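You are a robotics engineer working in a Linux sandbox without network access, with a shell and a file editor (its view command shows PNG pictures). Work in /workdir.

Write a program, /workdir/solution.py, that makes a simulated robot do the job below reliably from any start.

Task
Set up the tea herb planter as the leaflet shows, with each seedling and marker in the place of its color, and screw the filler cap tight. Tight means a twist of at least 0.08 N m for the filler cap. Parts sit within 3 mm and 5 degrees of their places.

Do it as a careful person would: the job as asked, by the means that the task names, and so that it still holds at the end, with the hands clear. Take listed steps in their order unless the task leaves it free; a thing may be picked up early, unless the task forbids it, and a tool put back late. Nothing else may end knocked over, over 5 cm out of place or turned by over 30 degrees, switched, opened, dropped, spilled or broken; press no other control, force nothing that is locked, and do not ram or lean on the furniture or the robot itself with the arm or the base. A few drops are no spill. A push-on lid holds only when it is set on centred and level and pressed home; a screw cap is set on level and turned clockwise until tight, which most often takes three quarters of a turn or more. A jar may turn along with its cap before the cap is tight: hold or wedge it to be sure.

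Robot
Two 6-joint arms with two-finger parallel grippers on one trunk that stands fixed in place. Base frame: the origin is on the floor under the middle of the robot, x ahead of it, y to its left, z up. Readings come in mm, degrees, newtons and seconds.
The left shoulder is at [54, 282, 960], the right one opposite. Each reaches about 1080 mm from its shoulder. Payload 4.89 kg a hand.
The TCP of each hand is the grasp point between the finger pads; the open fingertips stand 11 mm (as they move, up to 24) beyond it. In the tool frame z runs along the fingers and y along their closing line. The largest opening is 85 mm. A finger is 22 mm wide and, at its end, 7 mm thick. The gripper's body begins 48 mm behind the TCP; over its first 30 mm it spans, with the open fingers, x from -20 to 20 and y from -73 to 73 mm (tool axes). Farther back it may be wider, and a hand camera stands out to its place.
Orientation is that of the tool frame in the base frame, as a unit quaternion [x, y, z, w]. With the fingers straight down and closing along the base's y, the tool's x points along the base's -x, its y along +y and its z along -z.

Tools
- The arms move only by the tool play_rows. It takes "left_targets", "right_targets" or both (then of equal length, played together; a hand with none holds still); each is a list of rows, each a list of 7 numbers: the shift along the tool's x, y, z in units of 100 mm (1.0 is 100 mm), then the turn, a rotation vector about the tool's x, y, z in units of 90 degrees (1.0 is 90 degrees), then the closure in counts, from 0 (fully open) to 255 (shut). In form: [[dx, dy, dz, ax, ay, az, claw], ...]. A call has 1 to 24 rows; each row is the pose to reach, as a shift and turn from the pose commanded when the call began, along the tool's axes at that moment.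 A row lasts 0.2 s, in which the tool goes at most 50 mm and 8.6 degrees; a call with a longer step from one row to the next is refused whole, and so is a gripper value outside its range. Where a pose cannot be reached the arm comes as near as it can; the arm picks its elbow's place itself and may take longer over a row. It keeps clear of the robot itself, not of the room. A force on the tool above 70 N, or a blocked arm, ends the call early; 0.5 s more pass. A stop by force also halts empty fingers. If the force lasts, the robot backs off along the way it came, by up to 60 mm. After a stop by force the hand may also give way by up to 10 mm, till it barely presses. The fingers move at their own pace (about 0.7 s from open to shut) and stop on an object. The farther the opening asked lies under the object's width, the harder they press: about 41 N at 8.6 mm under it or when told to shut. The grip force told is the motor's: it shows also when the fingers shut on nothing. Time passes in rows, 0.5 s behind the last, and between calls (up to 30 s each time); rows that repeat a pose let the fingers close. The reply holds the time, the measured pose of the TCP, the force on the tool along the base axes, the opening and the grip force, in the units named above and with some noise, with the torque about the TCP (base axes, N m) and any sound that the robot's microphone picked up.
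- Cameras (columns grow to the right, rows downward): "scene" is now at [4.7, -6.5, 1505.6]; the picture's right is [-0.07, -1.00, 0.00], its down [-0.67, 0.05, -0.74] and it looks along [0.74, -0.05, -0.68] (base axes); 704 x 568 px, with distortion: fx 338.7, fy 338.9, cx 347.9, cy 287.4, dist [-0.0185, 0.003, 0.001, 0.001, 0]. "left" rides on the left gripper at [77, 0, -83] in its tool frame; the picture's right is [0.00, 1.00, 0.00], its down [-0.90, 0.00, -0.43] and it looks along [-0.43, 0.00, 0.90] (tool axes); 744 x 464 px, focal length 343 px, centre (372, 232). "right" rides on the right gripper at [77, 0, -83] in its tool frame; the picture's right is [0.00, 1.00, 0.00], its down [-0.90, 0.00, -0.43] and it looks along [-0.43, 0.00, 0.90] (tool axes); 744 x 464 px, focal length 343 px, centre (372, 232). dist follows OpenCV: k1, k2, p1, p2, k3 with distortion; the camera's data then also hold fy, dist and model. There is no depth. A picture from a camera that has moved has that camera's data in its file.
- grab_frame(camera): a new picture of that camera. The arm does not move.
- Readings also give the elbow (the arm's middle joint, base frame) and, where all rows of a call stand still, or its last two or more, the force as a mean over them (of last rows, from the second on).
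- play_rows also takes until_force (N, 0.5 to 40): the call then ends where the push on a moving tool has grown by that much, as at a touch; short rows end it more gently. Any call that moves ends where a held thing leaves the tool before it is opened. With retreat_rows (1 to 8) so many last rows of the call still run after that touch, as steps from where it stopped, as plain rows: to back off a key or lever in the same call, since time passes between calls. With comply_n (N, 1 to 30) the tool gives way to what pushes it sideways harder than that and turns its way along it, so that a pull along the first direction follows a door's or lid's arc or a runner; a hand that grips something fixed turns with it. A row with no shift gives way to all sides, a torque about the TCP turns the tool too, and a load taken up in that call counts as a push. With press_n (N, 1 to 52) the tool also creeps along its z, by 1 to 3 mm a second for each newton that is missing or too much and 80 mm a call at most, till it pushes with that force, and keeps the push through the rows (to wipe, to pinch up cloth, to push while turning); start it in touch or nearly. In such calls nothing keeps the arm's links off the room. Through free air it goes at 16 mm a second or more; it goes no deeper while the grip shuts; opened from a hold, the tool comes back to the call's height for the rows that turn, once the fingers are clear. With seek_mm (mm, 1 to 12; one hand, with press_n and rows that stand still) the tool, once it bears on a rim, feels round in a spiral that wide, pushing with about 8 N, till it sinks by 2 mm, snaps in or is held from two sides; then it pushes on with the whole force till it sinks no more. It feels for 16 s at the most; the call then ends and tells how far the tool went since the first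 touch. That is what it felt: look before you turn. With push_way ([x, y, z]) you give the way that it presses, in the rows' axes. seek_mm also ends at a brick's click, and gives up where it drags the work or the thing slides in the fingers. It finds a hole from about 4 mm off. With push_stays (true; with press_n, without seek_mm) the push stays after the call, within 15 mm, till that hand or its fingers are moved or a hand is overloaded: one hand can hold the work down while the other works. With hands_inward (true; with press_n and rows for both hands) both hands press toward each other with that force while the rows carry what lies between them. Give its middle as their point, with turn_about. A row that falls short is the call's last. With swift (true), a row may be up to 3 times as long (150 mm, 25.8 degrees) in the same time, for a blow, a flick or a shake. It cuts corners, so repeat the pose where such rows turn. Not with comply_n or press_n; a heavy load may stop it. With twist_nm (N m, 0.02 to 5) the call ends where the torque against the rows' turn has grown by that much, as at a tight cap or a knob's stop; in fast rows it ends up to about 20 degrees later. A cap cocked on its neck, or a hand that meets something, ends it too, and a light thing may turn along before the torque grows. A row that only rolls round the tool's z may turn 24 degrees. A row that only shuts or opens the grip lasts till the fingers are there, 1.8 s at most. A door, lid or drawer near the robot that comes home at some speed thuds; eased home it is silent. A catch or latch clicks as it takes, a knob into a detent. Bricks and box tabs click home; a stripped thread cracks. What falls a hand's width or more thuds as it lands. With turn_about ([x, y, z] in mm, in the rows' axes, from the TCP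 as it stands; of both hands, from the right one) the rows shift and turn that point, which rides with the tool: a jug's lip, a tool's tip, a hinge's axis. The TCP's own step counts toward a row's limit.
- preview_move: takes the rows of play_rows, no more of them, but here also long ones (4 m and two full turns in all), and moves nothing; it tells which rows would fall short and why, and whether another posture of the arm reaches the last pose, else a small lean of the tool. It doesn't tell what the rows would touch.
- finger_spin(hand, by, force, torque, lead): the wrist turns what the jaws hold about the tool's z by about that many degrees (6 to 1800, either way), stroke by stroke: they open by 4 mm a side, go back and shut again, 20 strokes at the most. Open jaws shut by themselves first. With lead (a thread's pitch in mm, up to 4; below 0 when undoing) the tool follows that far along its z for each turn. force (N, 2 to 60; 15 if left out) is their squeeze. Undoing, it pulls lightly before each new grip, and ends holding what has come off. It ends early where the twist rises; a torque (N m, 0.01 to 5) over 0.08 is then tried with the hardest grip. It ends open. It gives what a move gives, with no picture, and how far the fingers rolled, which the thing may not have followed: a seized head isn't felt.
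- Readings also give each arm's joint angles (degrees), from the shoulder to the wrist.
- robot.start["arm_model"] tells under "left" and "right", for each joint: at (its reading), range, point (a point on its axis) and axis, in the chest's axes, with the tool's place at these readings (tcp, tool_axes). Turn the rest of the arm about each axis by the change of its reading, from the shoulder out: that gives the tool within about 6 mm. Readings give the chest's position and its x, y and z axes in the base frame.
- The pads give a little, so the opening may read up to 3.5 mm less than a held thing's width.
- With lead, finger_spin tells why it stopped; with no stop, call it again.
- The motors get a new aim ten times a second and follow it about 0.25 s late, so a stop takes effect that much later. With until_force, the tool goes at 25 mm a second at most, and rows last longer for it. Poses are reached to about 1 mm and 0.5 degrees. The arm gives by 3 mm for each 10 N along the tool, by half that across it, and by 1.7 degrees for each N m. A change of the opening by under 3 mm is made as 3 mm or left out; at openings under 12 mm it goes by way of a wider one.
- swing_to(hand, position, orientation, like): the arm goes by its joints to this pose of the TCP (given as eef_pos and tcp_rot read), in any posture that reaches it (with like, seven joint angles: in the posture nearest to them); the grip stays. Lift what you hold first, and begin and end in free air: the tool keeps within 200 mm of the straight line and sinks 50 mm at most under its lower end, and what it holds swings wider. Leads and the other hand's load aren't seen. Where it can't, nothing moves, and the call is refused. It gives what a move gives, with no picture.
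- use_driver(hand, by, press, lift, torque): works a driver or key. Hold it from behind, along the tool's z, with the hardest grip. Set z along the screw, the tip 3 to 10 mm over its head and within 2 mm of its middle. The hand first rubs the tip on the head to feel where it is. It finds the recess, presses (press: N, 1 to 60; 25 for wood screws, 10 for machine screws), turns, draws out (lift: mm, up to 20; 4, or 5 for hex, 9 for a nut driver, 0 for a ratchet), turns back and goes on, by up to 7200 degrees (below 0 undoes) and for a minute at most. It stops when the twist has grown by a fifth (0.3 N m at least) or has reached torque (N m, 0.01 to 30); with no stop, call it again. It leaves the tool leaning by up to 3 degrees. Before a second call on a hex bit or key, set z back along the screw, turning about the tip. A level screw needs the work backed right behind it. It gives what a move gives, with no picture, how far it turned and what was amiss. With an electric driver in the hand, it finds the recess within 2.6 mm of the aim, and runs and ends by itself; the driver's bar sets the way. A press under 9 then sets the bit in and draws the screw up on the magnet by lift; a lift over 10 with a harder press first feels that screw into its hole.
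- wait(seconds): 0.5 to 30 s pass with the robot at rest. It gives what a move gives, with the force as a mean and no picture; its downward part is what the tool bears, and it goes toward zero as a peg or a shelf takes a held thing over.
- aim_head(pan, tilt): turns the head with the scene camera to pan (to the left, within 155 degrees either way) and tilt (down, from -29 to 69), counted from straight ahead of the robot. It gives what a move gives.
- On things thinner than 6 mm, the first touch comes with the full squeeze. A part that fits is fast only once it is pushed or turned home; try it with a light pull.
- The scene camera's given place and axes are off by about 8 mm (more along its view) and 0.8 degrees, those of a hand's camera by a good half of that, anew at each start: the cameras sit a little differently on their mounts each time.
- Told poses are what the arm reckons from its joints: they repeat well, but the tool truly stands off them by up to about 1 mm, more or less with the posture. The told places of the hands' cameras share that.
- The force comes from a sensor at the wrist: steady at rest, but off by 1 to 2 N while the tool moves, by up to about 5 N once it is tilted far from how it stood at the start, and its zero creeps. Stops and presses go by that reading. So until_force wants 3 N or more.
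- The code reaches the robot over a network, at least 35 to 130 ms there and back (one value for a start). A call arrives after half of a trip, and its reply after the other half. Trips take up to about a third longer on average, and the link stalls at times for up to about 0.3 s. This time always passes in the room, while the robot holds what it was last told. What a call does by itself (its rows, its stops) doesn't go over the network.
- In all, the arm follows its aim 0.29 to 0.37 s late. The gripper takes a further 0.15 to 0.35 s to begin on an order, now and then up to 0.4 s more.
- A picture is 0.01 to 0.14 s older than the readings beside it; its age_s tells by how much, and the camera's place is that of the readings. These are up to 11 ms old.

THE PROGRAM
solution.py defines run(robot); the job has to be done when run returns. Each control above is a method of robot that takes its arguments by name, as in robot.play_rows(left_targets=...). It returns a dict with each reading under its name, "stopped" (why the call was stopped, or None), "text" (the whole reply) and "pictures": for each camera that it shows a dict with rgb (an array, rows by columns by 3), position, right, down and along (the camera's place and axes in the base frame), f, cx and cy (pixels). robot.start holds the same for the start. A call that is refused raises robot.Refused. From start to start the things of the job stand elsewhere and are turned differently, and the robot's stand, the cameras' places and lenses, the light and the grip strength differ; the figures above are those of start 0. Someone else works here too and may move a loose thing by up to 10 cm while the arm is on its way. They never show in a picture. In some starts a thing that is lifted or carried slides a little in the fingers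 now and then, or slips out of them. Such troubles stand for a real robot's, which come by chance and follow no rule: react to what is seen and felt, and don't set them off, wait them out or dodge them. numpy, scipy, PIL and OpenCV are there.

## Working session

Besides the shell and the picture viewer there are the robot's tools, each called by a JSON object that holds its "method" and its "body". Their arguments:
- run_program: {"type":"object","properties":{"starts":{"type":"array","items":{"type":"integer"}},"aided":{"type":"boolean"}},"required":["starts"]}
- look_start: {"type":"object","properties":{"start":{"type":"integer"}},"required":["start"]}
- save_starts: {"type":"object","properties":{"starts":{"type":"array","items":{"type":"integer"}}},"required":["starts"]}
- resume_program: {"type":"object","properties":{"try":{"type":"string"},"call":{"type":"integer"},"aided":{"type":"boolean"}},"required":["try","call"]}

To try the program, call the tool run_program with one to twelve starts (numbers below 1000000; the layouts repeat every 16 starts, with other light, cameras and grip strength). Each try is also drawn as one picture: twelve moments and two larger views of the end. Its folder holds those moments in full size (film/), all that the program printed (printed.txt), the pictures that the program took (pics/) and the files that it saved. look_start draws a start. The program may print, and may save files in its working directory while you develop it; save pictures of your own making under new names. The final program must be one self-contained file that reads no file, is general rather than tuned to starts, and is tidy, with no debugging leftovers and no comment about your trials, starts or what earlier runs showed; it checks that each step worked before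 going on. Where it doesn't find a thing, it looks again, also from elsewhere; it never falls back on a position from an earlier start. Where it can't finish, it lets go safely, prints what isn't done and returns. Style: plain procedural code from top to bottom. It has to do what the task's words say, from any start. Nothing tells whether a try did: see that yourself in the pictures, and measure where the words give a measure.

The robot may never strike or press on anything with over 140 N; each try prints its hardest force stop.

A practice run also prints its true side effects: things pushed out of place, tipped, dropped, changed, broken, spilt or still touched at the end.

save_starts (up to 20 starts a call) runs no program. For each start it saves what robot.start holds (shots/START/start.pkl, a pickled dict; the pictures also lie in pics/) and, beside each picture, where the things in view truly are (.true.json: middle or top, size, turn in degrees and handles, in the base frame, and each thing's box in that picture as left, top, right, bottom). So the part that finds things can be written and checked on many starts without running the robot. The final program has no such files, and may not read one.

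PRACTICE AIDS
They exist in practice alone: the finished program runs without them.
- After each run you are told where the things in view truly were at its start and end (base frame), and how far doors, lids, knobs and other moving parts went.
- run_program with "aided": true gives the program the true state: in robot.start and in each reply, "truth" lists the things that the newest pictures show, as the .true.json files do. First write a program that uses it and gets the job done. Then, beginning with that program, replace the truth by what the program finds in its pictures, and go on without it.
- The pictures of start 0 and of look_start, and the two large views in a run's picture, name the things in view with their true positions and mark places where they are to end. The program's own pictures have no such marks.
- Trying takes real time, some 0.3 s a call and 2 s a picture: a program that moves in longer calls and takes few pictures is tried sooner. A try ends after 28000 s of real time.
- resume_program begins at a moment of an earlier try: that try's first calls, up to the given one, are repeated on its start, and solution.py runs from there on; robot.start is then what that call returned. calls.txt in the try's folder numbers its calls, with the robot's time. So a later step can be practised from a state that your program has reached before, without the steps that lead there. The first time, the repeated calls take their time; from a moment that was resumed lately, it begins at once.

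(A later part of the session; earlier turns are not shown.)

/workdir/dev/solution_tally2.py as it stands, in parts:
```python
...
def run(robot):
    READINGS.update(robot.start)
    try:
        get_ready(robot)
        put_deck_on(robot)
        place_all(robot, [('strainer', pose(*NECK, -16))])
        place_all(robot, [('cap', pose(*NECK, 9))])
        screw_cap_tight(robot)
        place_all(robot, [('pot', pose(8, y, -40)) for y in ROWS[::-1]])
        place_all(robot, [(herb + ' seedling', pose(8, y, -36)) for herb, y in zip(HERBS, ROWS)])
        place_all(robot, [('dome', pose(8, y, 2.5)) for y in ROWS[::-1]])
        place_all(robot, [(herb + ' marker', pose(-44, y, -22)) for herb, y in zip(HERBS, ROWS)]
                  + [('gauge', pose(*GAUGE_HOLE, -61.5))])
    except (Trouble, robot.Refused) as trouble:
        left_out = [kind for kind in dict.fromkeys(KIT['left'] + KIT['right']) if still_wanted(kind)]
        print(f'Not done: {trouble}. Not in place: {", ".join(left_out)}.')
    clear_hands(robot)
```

View /workdir/v/a.png

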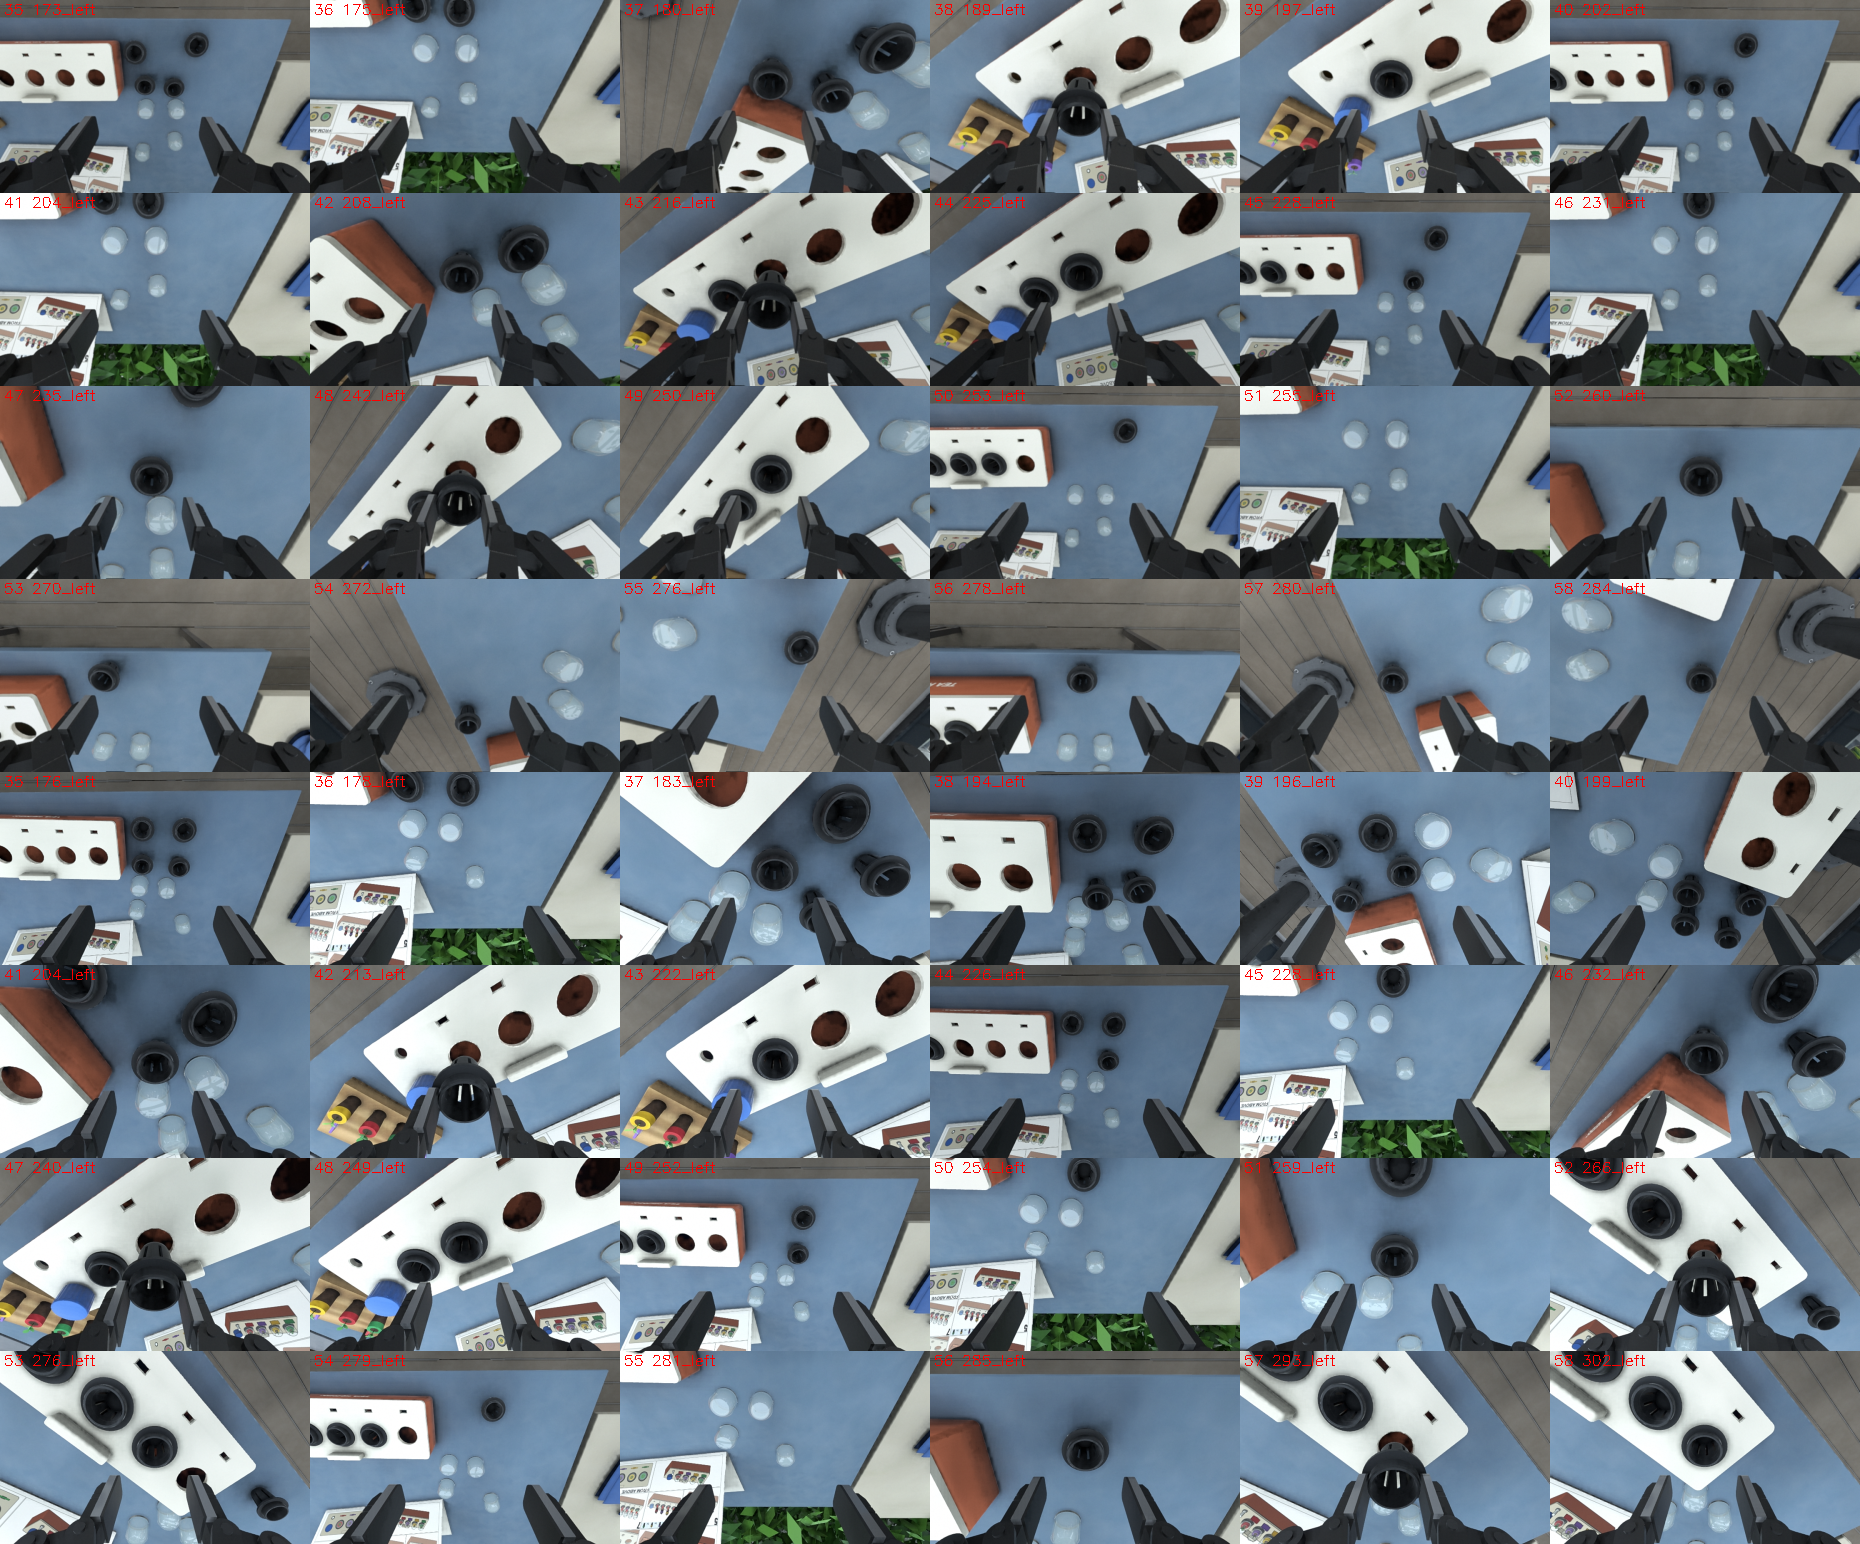

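View /workdir/v/b.png

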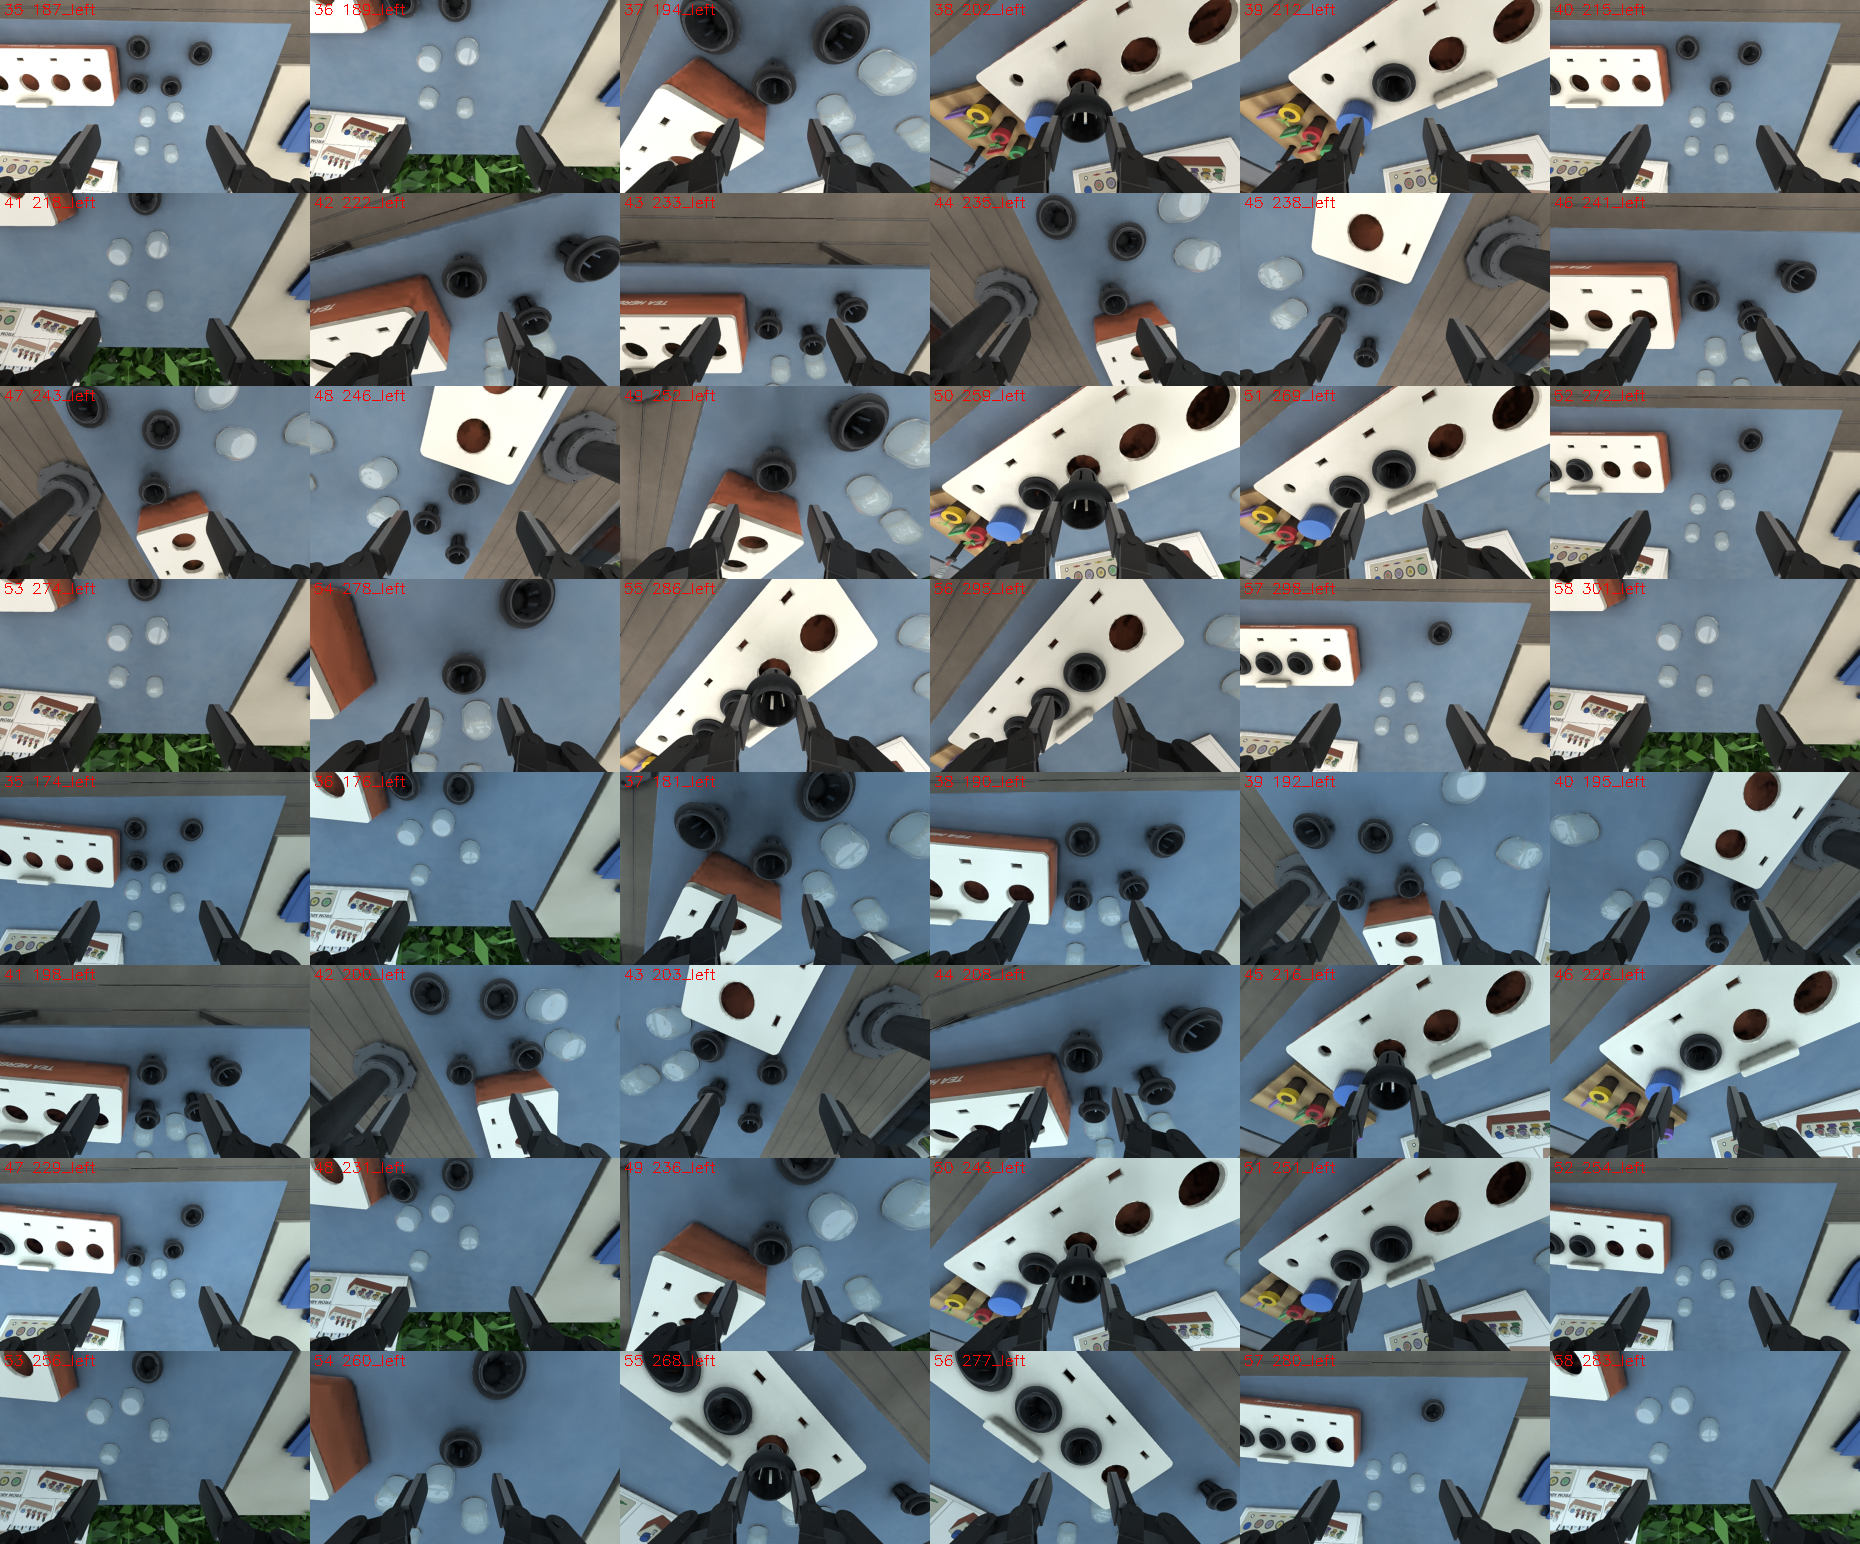

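```bash
cd /workdir; cp -r src src_v6_keep 2>/dev/null; sed -i "s/herb + ' seedling', pose(8, y, -36)/herb + ' seedling', pose(7.3, y, -36)/" src/f_job.py; dev/build.sh final; diff solution.py dev/solution_tally2.py; python -c "import ast;ast.parse(open('solution.py').read())"
```

```text
1402 solution.py
1395c1395
<         place_all(robot, [(herb + ' seedling', pose(7.3, y, -36)) for herb, y in zip(HERBS, ROWS)])
---
>         place_all(robot, [(herb + ' seedling', pose(8, y, -36)) for herb, y in zip(HERBS, ROWS)])
```

{"method": "run_program", "body": {"starts": [308,309,310,311,312,313,314,315,316,317]}}

```text
start 308: the program ran to its end; ended at 1093 s after 595 calls; force stops 0; side effects: none; picture: runs/051_start308/film.png
truly, at the start (base frame, mm): planter trough middle [964.0, -69.0, 776.0], turned -101.0 degrees; planter deck middle [751.0, -72.0, 758.0], turned -85.0 degrees; filler strainer middle [799.0, 328.0, 760.0], turned -92.0 degrees; net pot middle [701.0, 175.0, 766.0], turned -85.0 degrees; net pot middle [716.0, 280.0, 766.0], turned -74.0 degrees; net pot middle [783.0, 176.0, 766.0], turned -57.0 degrees; net pot middle [831.0, 257.0, 766.0], turned -89.0 degrees; mint seedling middle [849.0, -341.0, 784.0], turned -100.0 degrees; chamomile seedling middle [738.0, -322.0, 784.0], turned -100.0 degrees; lavender seedling middle [904.0, -351.0, 784.0], turned -100.0 degrees; hibiscus seedling middle [794.0, -332.0, 784.0], turned -100.0 degrees; seedling dome middle [901.0, 199.0, 763.0], turned -96.0 degrees; seedling dome middle [905.0, 273.0, 763.0], turned -86.0 degrees; seedling dome middle [1006.0, 172.0, 763.0], turned -78.0 degrees; seedling dome middle [1030.0, 265.0, 763.0], turned -56.0 degrees; mint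 marker middle [783.0, -394.0, 767.0], turned -100.0 degrees
truly, at the end (base frame, mm): planter trough middle [764.0, -72.0, 776.0], turned -86.0 degrees; planter deck middle [764.0, -72.0, 822.0], turned -86.0 degrees; net pot middle [772.0, -72.0, 807.0], turned -111.0 degrees; net pot middle [762.0, 66.0, 807.0], turned -116.0 degrees; net pot middle [777.0, -141.0, 807.0], turned -82.0 degrees; net pot middle [767.0, -3.0, 807.0], turned -129.0 degrees; mint seedling middle [762.0, 66.0, 823.0], turned -100.0 degrees; chamomile seedling middle [768.0, -3.0, 823.0], turned -100.0 degrees; lavender seedling middle [772.0, -73.0, 823.0], turned -100.0 degrees; hibiscus seedling middle [778.0, -140.0, 823.0], turned -100.0 degrees; seedling dome middle [777.0, -141.0, 847.0], turned -167.0 degrees; seedling dome middle [767.0, -4.0, 847.0], turned -126.0 degrees; seedling dome middle [772.0, -72.0, 847.0], turned -99.0 degrees; seedling dome middle [762.0, 65.0, 847.0], turned -141.0 degrees; mint marker middle [710.0, 61.0, 820.0], turned -86.0 degrees; chamomile marker middle [715.0, -7.0, 820.0], turned -86.0 degrees

start 309: the program ran to its end; ended at 1137 s after 605 calls; force stops 0; side effects: none; picture: runs/051_start309/film.png
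truly, at the start (base frame, mm): planter trough middle [943.0, -57.0, 776.0], turned -84.0 degrees; planter deck middle [754.0, -63.0, 758.0], turned -88.0 degrees; filler strainer middle [808.0, 384.0, 760.0], turned -102.0 degrees; net pot middle [729.0, 193.0, 766.0], turned -106.0 degrees; net pot middle [733.0, 304.0, 766.0], turned -88.0 degrees; net pot middle [810.0, 183.0, 766.0], turned -84.0 degrees; net pot middle [808.0, 276.0, 766.0], turned -89.0 degrees; mint seedling middle [929.0, -381.0, 784.0], turned -128.0 degrees; chamomile seedling middle [840.0, -312.0, 784.0], turned -128.0 degrees; lavender seedling middle [973.0, -415.0, 784.0], turned -128.0 degrees; hibiscus seedling middle [884.0, -347.0, 784.0], turned -128.0 degrees; seedling dome middle [885.0, 181.0, 763.0], turned -90.0 degrees; seedling dome middle [880.0, 286.0, 763.0], turned -96.0 degrees; seedling dome middle [986.0, 184.0, 763.0], turned -66.0 degrees; seedling dome middle [964.0, 258.0, 763.0], turned -86.0 degrees; mint marker middle [846.0, -396.0, 767.0], turned -128.0 degrees
truly, at the end (base frame, mm): planter trough middle [765.0, -61.0, 776.0], turned -88.0 degrees; planter deck middle [766.0, -62.0, 822.0], turned -88.0 degrees; net pot middle [774.0, -62.0, 807.0], turned -130.0 degrees; net pot middle [770.0, 76.0, 807.0], turned -130.0 degrees; net pot middle [776.0, -132.0, 807.0], turned -105.0 degrees; net pot middle [772.0, 7.0, 807.0], turned -132.0 degrees; mint seedling middle [769.0, 75.0, 823.0], turned -133.0 degrees; chamomile seedling middle [771.0, 6.0, 823.0], turned -126.0 degrees; lavender seedling middle [774.0, -62.0, 823.0], turned -133.0 degrees; hibiscus seedling middle [776.0, -131.0, 823.0], turned -133.0 degrees; seedling dome middle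 [776.0, -132.0, 847.0], turned -108.0 degrees; seedling dome middle [772.0, 7.0, 847.0], turned -140.0 degrees; seedling dome middle [774.0, -62.0, 847.0], turned -78.0 degrees; seedling dome middle [770.0, 75.0, 847.0], turned -129.0 degrees; mint marker middle [717.0, 74.0, 820.0], turned -88.0 degrees; chamomile marker middle [720.0, 5.0, 820.0], turned -88.0 degrees

start 310: the program ran to its end; ended at 1073 s after 581 calls; force stops 0; side effects: none; picture: runs/051_start310/film.png
truly, at the start (base frame, mm): planter trough middle [964.0, -39.0, 776.0], turned -94.0 degrees; planter deck middle [756.0, -99.0, 758.0], turned -95.0 degrees; filler strainer middle [784.0, 351.0, 760.0], turned -96.0 degrees; net pot middle [704.0, 143.0, 766.0], turned -107.0 degrees; net pot middle [729.0, 284.0, 766.0], turned -82.0 degrees; net pot middle [810.0, 181.0, 766.0], turned -60.0 degrees; net pot middle [813.0, 274.0, 766.0], turned -88.0 degrees; mint seedling middle [922.0, -366.0, 784.0], turned -104.0 degrees; chamomile seedling middle [813.0, -338.0, 784.0], turned -104.0 degrees; lavender seedling middle [976.0, -379.0, 784.0], turned -104.0 degrees; hibiscus seedling middle [867.0, -352.0, 784.0], turned -104.0 degrees; seedling dome middle [893.0, 201.0, 763.0], turned -81.0 degrees; seedling dome middle [899.0, 272.0, 763.0], turned -86.0 degrees; seedling dome middle [1023.0, 199.0, 763.0], turned -107.0 degrees; seedling dome middle [1053.0, 275.0, 763.0], turned -82.0 degrees; mint marker middle [852.0, -413.0, 767.0], turned -104.0 degrees
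truly, at the end (base frame, mm): planter trough middle [765.0, -86.0, 776.0], turned -95.0 degrees; planter deck middle [764.0, -86.0, 822.0], turned -95.0 degrees; net pot middle [767.0, -156.0, 807.0], turned -127.0 degrees; net pot middle [784.0, 49.0, 807.0], turned -40.0 degrees; net pot middle [772.0, -87.0, 807.0], turned -34.0 degrees; net pot middle [777.0, -19.0, 807.0], turned -48.0 degrees; mint seedling middle [785.0, 50.0, 823.0], turned -110.0 degrees; chamomile seedling middle [778.0, -19.0, 823.0], turned -110.0 degrees; lavender seedling middle [772.0, -87.0, 823.0], turned -110.0 degrees; hibiscus seedling middle [767.0, -157.0, 823.0], turned -110.0 degrees; seedling dome middle [767.0, -156.0, 847.0], turned -161.0 degrees; seedling dome middle [778.0, -19.0, 847.0], turned -45.0 degrees; seedling dome middle [773.0, -87.0, 847.0], turned 173.0 degrees; seedling dome middle [784.0, 50.0, 847.0], turned 168.0 degrees; mint marker middle [732.0, 54.0, 820.0], turned -95.0 degrees; chamomile marker middle [726.0, -15.0, 820.0], turned -95.0 degrees

start 311: the program ran to its end; ended at 1057 s after 578 calls; force stops 0; side effects: none; picture: runs/051_start311/film.png
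truly, at the start (base frame, mm): planter trough middle [959.0, -74.0, 776.0], turned -86.0 degrees; planter deck middle [766.0, -63.0, 758.0], turned -90.0 degrees; filler strainer middle [937.0, 408.0, 760.0], turned -90.0 degrees; net pot middle [699.0, 199.0, 766.0], turned -88.0 degrees; net pot middle [733.0, 276.0, 766.0], turned -97.0 degrees; net pot middle [780.0, 175.0, 766.0], turned -104.0 degrees; net pot middle [810.0, 273.0, 766.0], turned -90.0 degrees; mint seedling middle [845.0, -314.0, 784.0], turned -92.0 degrees; chamomile seedling middle [733.0, -309.0, 784.0], turned -92.0 degrees; lavender seedling middle [900.0, -316.0, 784.0], turned -92.0 degrees; hibiscus seedling middle [789.0, -311.0, 784.0], turned -92.0 degrees; seedling dome middle [897.0, 157.0, 763.0], turned -76.0 degrees; seedling dome middle [888.0, 242.0, 763.0], turned -87.0 degrees; seedling dome middle [1071.0, 189.0, 763.0], turned -94.0 degrees; seedling dome middle [888.0, 325.0, 763.0], turned -111.0 degrees; mint marker middle [786.0, -374.0, 767.0], turned -92.0 degrees
truly, at the end (base frame, mm): planter trough middle [767.0, -62.0, 776.0], turned -90.0 degrees; planter deck middle [767.0, -62.0, 822.0], turned -90.0 degrees; net pot middle [775.0, -63.0, 807.0], turned -118.0 degrees; net pot middle [774.0, 75.0, 807.0], turned -142.0 degrees; net pot middle [775.0, -132.0, 807.0], turned -104.0 degrees; net pot middle [774.0, 6.0, 807.0], turned -135.0 degrees; mint seedling middle [774.0, 74.0, 823.0], turned -90.0 degrees; chamomile seedling middle [775.0, 6.0, 823.0], turned -89.0 degrees; lavender seedling middle [776.0, -63.0, 823.0], turned -90.0 degrees; hibiscus seedling middle [776.0, -132.0, 823.0], turned -90.0 degrees; seedling dome middle [775.0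, -131.0, 847.0], turned -106.0 degrees; seedling dome middle [776.0, -64.0, 847.0], turned -162.0 degrees; seedling dome middle [773.0, 74.0, 847.0], turned 177.0 degrees; seedling dome middle [775.0, 5.0, 847.0], turned -155.0 degrees; mint marker middle [722.0, 75.0, 820.0], turned -90.0 degrees; chamomile marker middle [723.0, 5.0, 820.0], turned -90.0 degrees

start 312: the program ran to its end; ended at 1057 s after 585 calls; force stops 0; side effects: none; picture: runs/051_start312/film.png
truly, at the start (base frame, mm): planter trough middle [960.0, -59.0, 776.0], turned -82.0 degrees; planter deck middle [766.0, -69.0, 758.0], turned -85.0 degrees; filler strainer middle [719.0, 355.0, 760.0], turned -74.0 degrees; net pot middle [733.0, 171.0, 766.0], turned -103.0 degrees; net pot middle [726.0, 273.0, 766.0], turned -78.0 degrees; net pot middle [810.0, 188.0, 766.0], turned -90.0 degrees; net pot middle [803.0, 281.0, 766.0], turned -92.0 degrees; mint seedling middle [847.0, -331.0, 784.0], turned -96.0 degrees; chamomile seedling middle [736.0, -319.0, 784.0], turned -96.0 degrees; lavender seedling middle [903.0, -337.0, 784.0], turned -96.0 degrees; hibiscus seedling middle [791.0, -325.0, 784.0], turned -96.0 degrees; seedling dome middle [882.0, 192.0, 763.0], turned -98.0 degrees; seedling dome middle [886.0, 275.0, 763.0], turned -88.0 degrees; seedling dome middle [1064.0, 198.0, 763.0], turned -101.0 degrees; seedling dome middle [957.0, 285.0, 763.0], turned -94.0 degrees; mint marker middle [784.0, -388.0, 767.0], turned -96.0 degrees
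truly, at the end (base frame, mm): planter trough middle [767.0, -69.0, 776.0], turned -84.0 degrees; planter deck middle [768.0, -70.0, 822.0], turned -84.0 degrees; net pot middle [783.0, -139.0, 807.0], turned -112.0 degrees; net pot middle [769.0, -2.0, 807.0], turned -118.0 degrees; net pot middle [776.0, -70.0, 807.0], turned -114.0 degrees; net pot middle [761.0, 67.0, 807.0], turned -131.0 degrees; mint seedling middle [762.0, 67.0, 823.0], turned -84.0 degrees; chamomile seedling middle [769.0, -1.0, 823.0], turned -85.0 degrees; lavender seedling middle [776.0, -70.0, 823.0], turned -84.0 degrees; hibiscus seedling middle [783.0, -138.0, 823.0], turned -84.0 degrees; seedling dome middle [776.0, -70.0, 847.0], turned -137.0 degrees; seedling dome middle [782.0, -139.0, 847.0], turned -112.0 degrees; seedling dome middle [761.0, 67.0, 847.0], turned 175.0 degrees; seedling dome middle [769.0, -2.0, 847.0], turned -134.0 degrees; mint marker middle [709.0, 62.0, 820.0], turned -85.0 degrees; chamomile marker middle [717.0, -7.0, 820.0], turned -84.0 degrees

start 313: the program ran to its end; ended at 1063 s after 573 calls; force stops 0; side effects: none; picture: runs/051_start313/film.png
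truly, at the start (base frame, mm): planter trough middle [952.0, -49.0, 776.0], turned -83.0 degrees; planter deck middle [753.0, -75.0, 758.0], turned -90.0 degrees; filler strainer middle [800.0, 377.0, 760.0], turned -128.0 degrees; net pot middle [727.0, 198.0, 766.0], turned -98.0 degrees; net pot middle [734.0, 281.0, 766.0], turned -86.0 degrees; net pot middle [814.0, 201.0, 766.0], turned -88.0 degrees; net pot middle [810.0, 273.0, 766.0], turned -90.0 degrees; mint seedling middle [848.0, -320.0, 784.0], turned -85.0 degrees; chamomile seedling middle [736.0, -331.0, 784.0], turned -85.0 degrees; lavender seedling middle [903.0, -315.0, 784.0], turned -85.0 degrees; hibiscus seedling middle [792.0, -326.0, 784.0], turned -85.0 degrees; seedling dome middle [882.0, 189.0, 763.0], turned -90.0 degrees; seedling dome middle [893.0, 304.0, 763.0], turned -86.0 degrees; seedling dome middle [1055.0, 203.0, 763.0], turned -78.0 degrees; seedling dome middle [1085.0, 282.0, 763.0], turned -83.0 degrees; mint marker middle [798.0, -388.0, 767.0], turned -85.0 degrees
truly, at the end (base frame, mm): planter trough middle [765.0, -73.0, 776.0], turned -90.0 degrees; planter deck middle [765.0, -74.0, 822.0], turned -90.0 degrees; net pot middle [773.0, -144.0, 807.0], turned -129.0 degrees; net pot middle [774.0, 63.0, 807.0], turned -42.0 degrees; net pot middle [773.0, -75.0, 807.0], turned -87.0 degrees; net pot middle [773.0, -6.0, 807.0], turned -135.0 degrees; mint seedling middle [774.0, 62.0, 823.0], turned -90.0 degrees; chamomile seedling middle [773.0, -5.0, 823.0], turned -90.0 degrees; lavender seedling middle [774.0, -74.0, 823.0], turned -90.0 degrees; hibiscus seedling middle [774.0, -143.0, 823.0], turned -90.0 degrees; seedling dome middle [773.0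, -143.0, 847.0], turned -120.0 degrees; seedling dome middle [773.0, -6.0, 847.0], turned -41.0 degrees; seedling dome middle [774.0, -74.0, 847.0], turned -153.0 degrees; seedling dome middle [774.0, 63.0, 847.0], turned 171.0 degrees; mint marker middle [721.0, 63.0, 820.0], turned -90.0 degrees; chamomile marker middle [721.0, -5.0, 820.0], turned -90.0 degrees

start 314: the program ran to its end; ended at 1101 s after 577 calls; force stops 0; side effects: none; picture: runs/051_start314/film.png
truly, at the start (base frame, mm): planter trough middle [955.0, -48.0, 776.0], turned -92.0 degrees; planter deck middle [776.0, -52.0, 758.0], turned -93.0 degrees; filler strainer middle [755.0, 370.0, 760.0], turned -110.0 degrees; net pot middle [717.0, 186.0, 766.0], turned -103.0 degrees; net pot middle [714.0, 298.0, 766.0], turned -84.0 degrees; net pot middle [805.0, 198.0, 766.0], turned -91.0 degrees; net pot middle [810.0, 273.0, 766.0], turned -90.0 degrees; mint seedling middle [831.0, -296.0, 784.0], turned -86.0 degrees; chamomile seedling middle [719.0, -303.0, 784.0], turned -86.0 degrees; lavender seedling middle [887.0, -292.0, 784.0], turned -86.0 degrees; hibiscus seedling middle [775.0, -300.0, 784.0], turned -86.0 degrees; seedling dome middle [882.0, 197.0, 763.0], turned -86.0 degrees; seedling dome middle [885.0, 291.0, 763.0], turned -100.0 degrees; seedling dome middle [951.0, 182.0, 763.0], turned -86.0 degrees; seedling dome middle [1034.0, 243.0, 763.0], turned -110.0 degrees; mint marker middle [779.0, -363.0, 767.0], turned -86.0 degrees
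truly, at the end (base frame, mm): planter trough middle [778.0, -50.0, 776.0], turned -92.0 degrees; planter deck middle [778.0, -50.0, 822.0], turned -92.0 degrees; net pot middle [784.0, -120.0, 807.0], turned -120.0 degrees; net pot middle [791.0, 87.0, 807.0], turned -41.0 degrees; net pot middle [787.0, -51.0, 807.0], turned -94.0 degrees; net pot middle [789.0, 18.0, 807.0], turned -47.0 degrees; mint seedling middle [792.0, 87.0, 823.0], turned -92.0 degrees; chamomile seedling middle [789.0, 18.0, 823.0], turned -92.0 degrees; lavender seedling middle [787.0, -51.0, 823.0], turned -92.0 degrees; hibiscus seedling middle [784.0, -119.0, 823.0], turned -93.0 degrees; seedling dome middle [784.0, -120.0, 847.0], turned -134.0 degrees; seedling dome middle [789.0, 18.0, 847.0], turned -59.0 degrees; seedling dome middle [787.0, -51.0, 847.0], turned -132.0 degrees; seedling dome middle [792.0, 87.0, 847.0], turned 162.0 degrees; mint marker middle [740.0, 88.0, 820.0], turned -92.0 degrees; chamomile marker middle [737.0, 20.0, 820.0], turned -92.0 degrees

start 315: the program ran to its end; ended at 1094 s after 578 calls; force stops 0; side effects: none; picture: runs/051_start315/film.png
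truly, at the start (base frame, mm): planter trough middle [952.0, -57.0, 776.0], turned -98.0 degrees; planter deck middle [775.0, -56.0, 758.0], turned -90.0 degrees; filler strainer middle [814.0, 372.0, 760.0], turned -80.0 degrees; net pot middle [723.0, 182.0, 766.0], turned -106.0 degrees; net pot middle [709.0, 277.0, 766.0], turned -124.0 degrees; net pot middle [810.0, 177.0, 766.0], turned -92.0 degrees; net pot middle [811.0, 273.0, 766.0], turned -94.0 degrees; mint seedling middle [873.0, -347.0, 784.0], turned -63.0 degrees; chamomile seedling middle [774.0, -398.0, 784.0], turned -63.0 degrees; lavender seedling middle [923.0, -321.0, 784.0], turned -63.0 degrees; hibiscus seedling middle [824.0, -373.0, 784.0], turned -63.0 degrees; seedling dome middle [903.0, 181.0, 763.0], turned -98.0 degrees; seedling dome middle [892.0, 306.0, 763.0], turned -64.0 degrees; seedling dome middle [1061.0, 185.0, 763.0], turned -102.0 degrees; seedling dome middle [1006.0, 282.0, 763.0], turned -54.0 degrees; mint marker middle [852.0, -429.0, 767.0], turned -63.0 degrees
truly, at the end (base frame, mm): planter trough middle [780.0, -54.0, 776.0], turned -90.0 degrees; planter deck middle [780.0, -55.0, 822.0], turned -90.0 degrees; net pot middle [788.0, -56.0, 807.0], turned -107.0 degrees; net pot middle [787.0, 82.0, 807.0], turned -168.0 degrees; net pot middle [788.0, -125.0, 807.0], turned -77.0 degrees; net pot middle [788.0, 13.0, 807.0], turned -139.0 degrees; mint seedling middle [788.0, 82.0, 823.0], turned -60.0 degrees; chamomile seedling middle [789.0, 14.0, 823.0], turned -60.0 degrees; lavender seedling middle [789.0, -56.0, 823.0], turned -60.0 degrees; hibiscus seedling middle [789.0, -125.0, 823.0], turned -60.0 degrees; seedling dome middle [788.0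, -125.0, 847.0], turned -128.0 degrees; seedling dome middle [788.0, 12.0, 847.0], turned -108.0 degrees; seedling dome middle [789.0, -56.0, 847.0], turned -132.0 degrees; seedling dome middle [787.0, 83.0, 847.0], turned -99.0 degrees; mint marker middle [735.0, 81.0, 820.0], turned -89.0 degrees; chamomile marker middle [736.0, 12.0, 820.0], turned -90.0 degrees

start 316: the program ran to its end; ended at 1099 s after 580 calls; force stops 0; side effects: none; picture: runs/051_start316/film.png
truly, at the start (base frame, mm): planter trough middle [934.0, -64.0, 776.0], turned -95.0 degrees; planter deck middle [761.0, -47.0, 758.0], turned -89.0 degrees; filler strainer middle [785.0, 372.0, 760.0], turned -104.0 degrees; net pot middle [722.0, 177.0, 766.0], turned -92.0 degrees; net pot middle [704.0, 317.0, 766.0], turned -101.0 degrees; net pot middle [803.0, 198.0, 766.0], turned -100.0 degrees; net pot middle [810.0, 273.0, 766.0], turned -90.0 degrees; mint seedling middle [890.0, -325.0, 784.0], turned -71.0 degrees; chamomile seedling middle [784.0, -361.0, 784.0], turned -71.0 degrees; lavender seedling middle [943.0, -307.0, 784.0], turned -71.0 degrees; hibiscus seedling middle [837.0, -343.0, 784.0], turned -71.0 degrees; seedling dome middle [887.0, 198.0, 763.0], turned -87.0 degrees; seedling dome middle [886.0, 287.0, 763.0], turned -86.0 degrees; seedling dome middle [1063.0, 182.0, 763.0], turned -64.0 degrees; seedling dome middle [1010.0, 292.0, 763.0], turned -92.0 degrees; mint marker middle [857.0, -403.0, 767.0], turned -71.0 degrees
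truly, at the end (base frame, mm): planter trough middle [767.0, -47.0, 776.0], turned -89.0 degrees; planter deck middle [767.0, -47.0, 822.0], turned -89.0 degrees; net pot middle [777.0, -116.0, 807.0], turned -62.0 degrees; net pot middle [772.0, 91.0, 807.0], turned -145.0 degrees; net pot middle [775.0, -47.0, 807.0], turned -98.0 degrees; net pot middle [774.0, 22.0, 807.0], turned -132.0 degrees; mint seedling middle [771.0, 90.0, 823.0], turned -74.0 degrees; chamomile seedling middle [774.0, 21.0, 823.0], turned -73.0 degrees; lavender seedling middle [775.0, -47.0, 823.0], turned -74.0 degrees; hibiscus seedling middle [777.0, -117.0, 823.0], turned -74.0 degrees; seedling dome middle [776.0, -116.0, 847.0], turned -115.0 degrees; seedling dome middle [774.0, -46.0, 847.0], turned -125.0 degrees; seedling dome middle [774.0, 23.0, 847.0], turned -152.0 degrees; seedling dome middle [772.0, 91.0, 847.0], turned -136.0 degrees; mint marker middle [720.0, 89.0, 820.0], turned -89.0 degrees; chamomile marker middle [721.0, 21.0, 820.0], turned -89.0 degrees

start 317: the program ran to its end; ended at 1084 s after 603 calls; force stops 0; side effects: none; picture: runs/051_start317/film.png
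truly, at the start (base frame, mm): planter trough middle [961.0, -79.0, 776.0], turned -91.0 degrees; planter deck middle [765.0, -59.0, 758.0], turned -92.0 degrees; filler strainer middle [780.0, 363.0, 760.0], turned -122.0 degrees; net pot middle [734.0, 199.0, 766.0], turned -88.0 degrees; net pot middle [730.0, 288.0, 766.0], turned -80.0 degrees; net pot middle [807.0, 192.0, 766.0], turned -89.0 degrees; net pot middle [810.0, 273.0, 766.0], turned -90.0 degrees; mint seedling middle [856.0, -337.0, 784.0], turned -93.0 degrees; chamomile seedling middle [744.0, -332.0, 784.0], turned -93.0 degrees; lavender seedling middle [912.0, -340.0, 784.0], turned -93.0 degrees; hibiscus seedling middle [800.0, -334.0, 784.0], turned -93.0 degrees; seedling dome middle [900.0, 172.0, 763.0], turned -75.0 degrees; seedling dome middle [884.0, 257.0, 763.0], turned -72.0 degrees; seedling dome middle [1034.0, 160.0, 763.0], turned -65.0 degrees; seedling dome middle [1016.0, 270.0, 763.0], turned -91.0 degrees; mint marker middle [797.0, -397.0, 767.0], turned -93.0 degrees
truly, at the end (base frame, mm): planter trough middle [766.0, -59.0, 776.0], turned -91.0 degrees; planter deck middle [767.0, -58.0, 822.0], turned -91.0 degrees; net pot middle [775.0, -60.0, 807.0], turned -60.0 degrees; net pot middle [778.0, 79.0, 807.0], turned -36.0 degrees; net pot middle [774.0, -129.0, 807.0], turned -120.0 degrees; net pot middle [776.0, 9.0, 807.0], turned -47.0 degrees; mint seedling middle [778.0, 77.0, 823.0], turned -92.0 degrees; chamomile seedling middle [777.0, 9.0, 823.0], turned -91.0 degrees; lavender seedling middle [775.0, -59.0, 823.0], turned -91.0 degrees; hibiscus seedling middle [775.0, -128.0, 823.0], turned -92.0 degrees; seedling dome middle [774.0,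 -129.0, 847.0], turned -107.0 degrees; seedling dome middle [776.0, -60.0, 847.0], turned -119.0 degrees; seedling dome middle [777.0, 9.0, 847.0], turned -171.0 degrees; seedling dome middle [779.0, 79.0, 847.0], turned -141.0 degrees; mint marker middle [726.0, 79.0, 820.0], turned -92.0 degrees; chamomile marker middle [724.0, 10.0, 820.0], turned -91.0 degrees
```

```bash
cd /workdir; cp solution.py dev/solution_tally3.py; for s in $(seq 308 317); do echo "$s printed: $(wc -c < runs/051_start$s/printed.txt) spins: $(grep -c finger_spin runs/051_start$s/calls.txt)"; done; python - <<'E'
import glob,cv2,numpy as np,itertools
ims=[]
for s in range(308,318):
    ps=sorted(glob.glob(f'runs/051_start{s}/pics/*.png'))[3:]
    print(s,' '.join(f'{k}{len(list(g))}' for k,g in itertools.groupby(p.split('_')[-1][0] for p in ps)))
    im=cv2.resize(cv2.imread(ps[-1]),(560,349),interpolation=cv2.INTER_AREA); cv2.putText(im,str(s),(3,18),0,0.7,(0,0,255),2); ims.append(im)
ims+= [np.zeros_like(ims[0])]*2
cv2.imwrite('v/a.png',np.vstack([np.hstack(ims[i:i+3]) for i in range(0,12,3)]))
E
```

```text
308 printed: 0 spins: 1
309 printed: 0 spins: 1
310 printed: 0 spins: 1
311 printed: 0 spins: 1
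312 printed: 0 spins: 1
313 printed: 0 spins: 1
314 printed: 0 spins: 1
315 printed: 0 spins: 1
316 printed: 0 spins: 1
317 printed: 0 spins: 1
308 r10 l8 r1 l14 r2 l27 r20 l20 r25
309 r10 l8 r1 l14 r2 l20 r28 l20 r25
310 r10 l8 r1 l14 r2 l20 r20 l20 r25
311 r10 l8 r1 l14 r2 l20 r20 l20 r25
312 r10 l8 r1 l14 r2 l20 r20 l27 r25
313 r10 l8 r1 l14 r2 l20 r20 l20 r25
314 r10 l8 r1 l14 r2 l20 r20 l20 r28
315 r10 l8 r1 l14 r2 l20 r20 l20 r25
316 r10 l8 r1 l14 r2 l20 r20 l20 r25
317 r10 l8 r1 l21 r2 l20 r20 l20 r25
```

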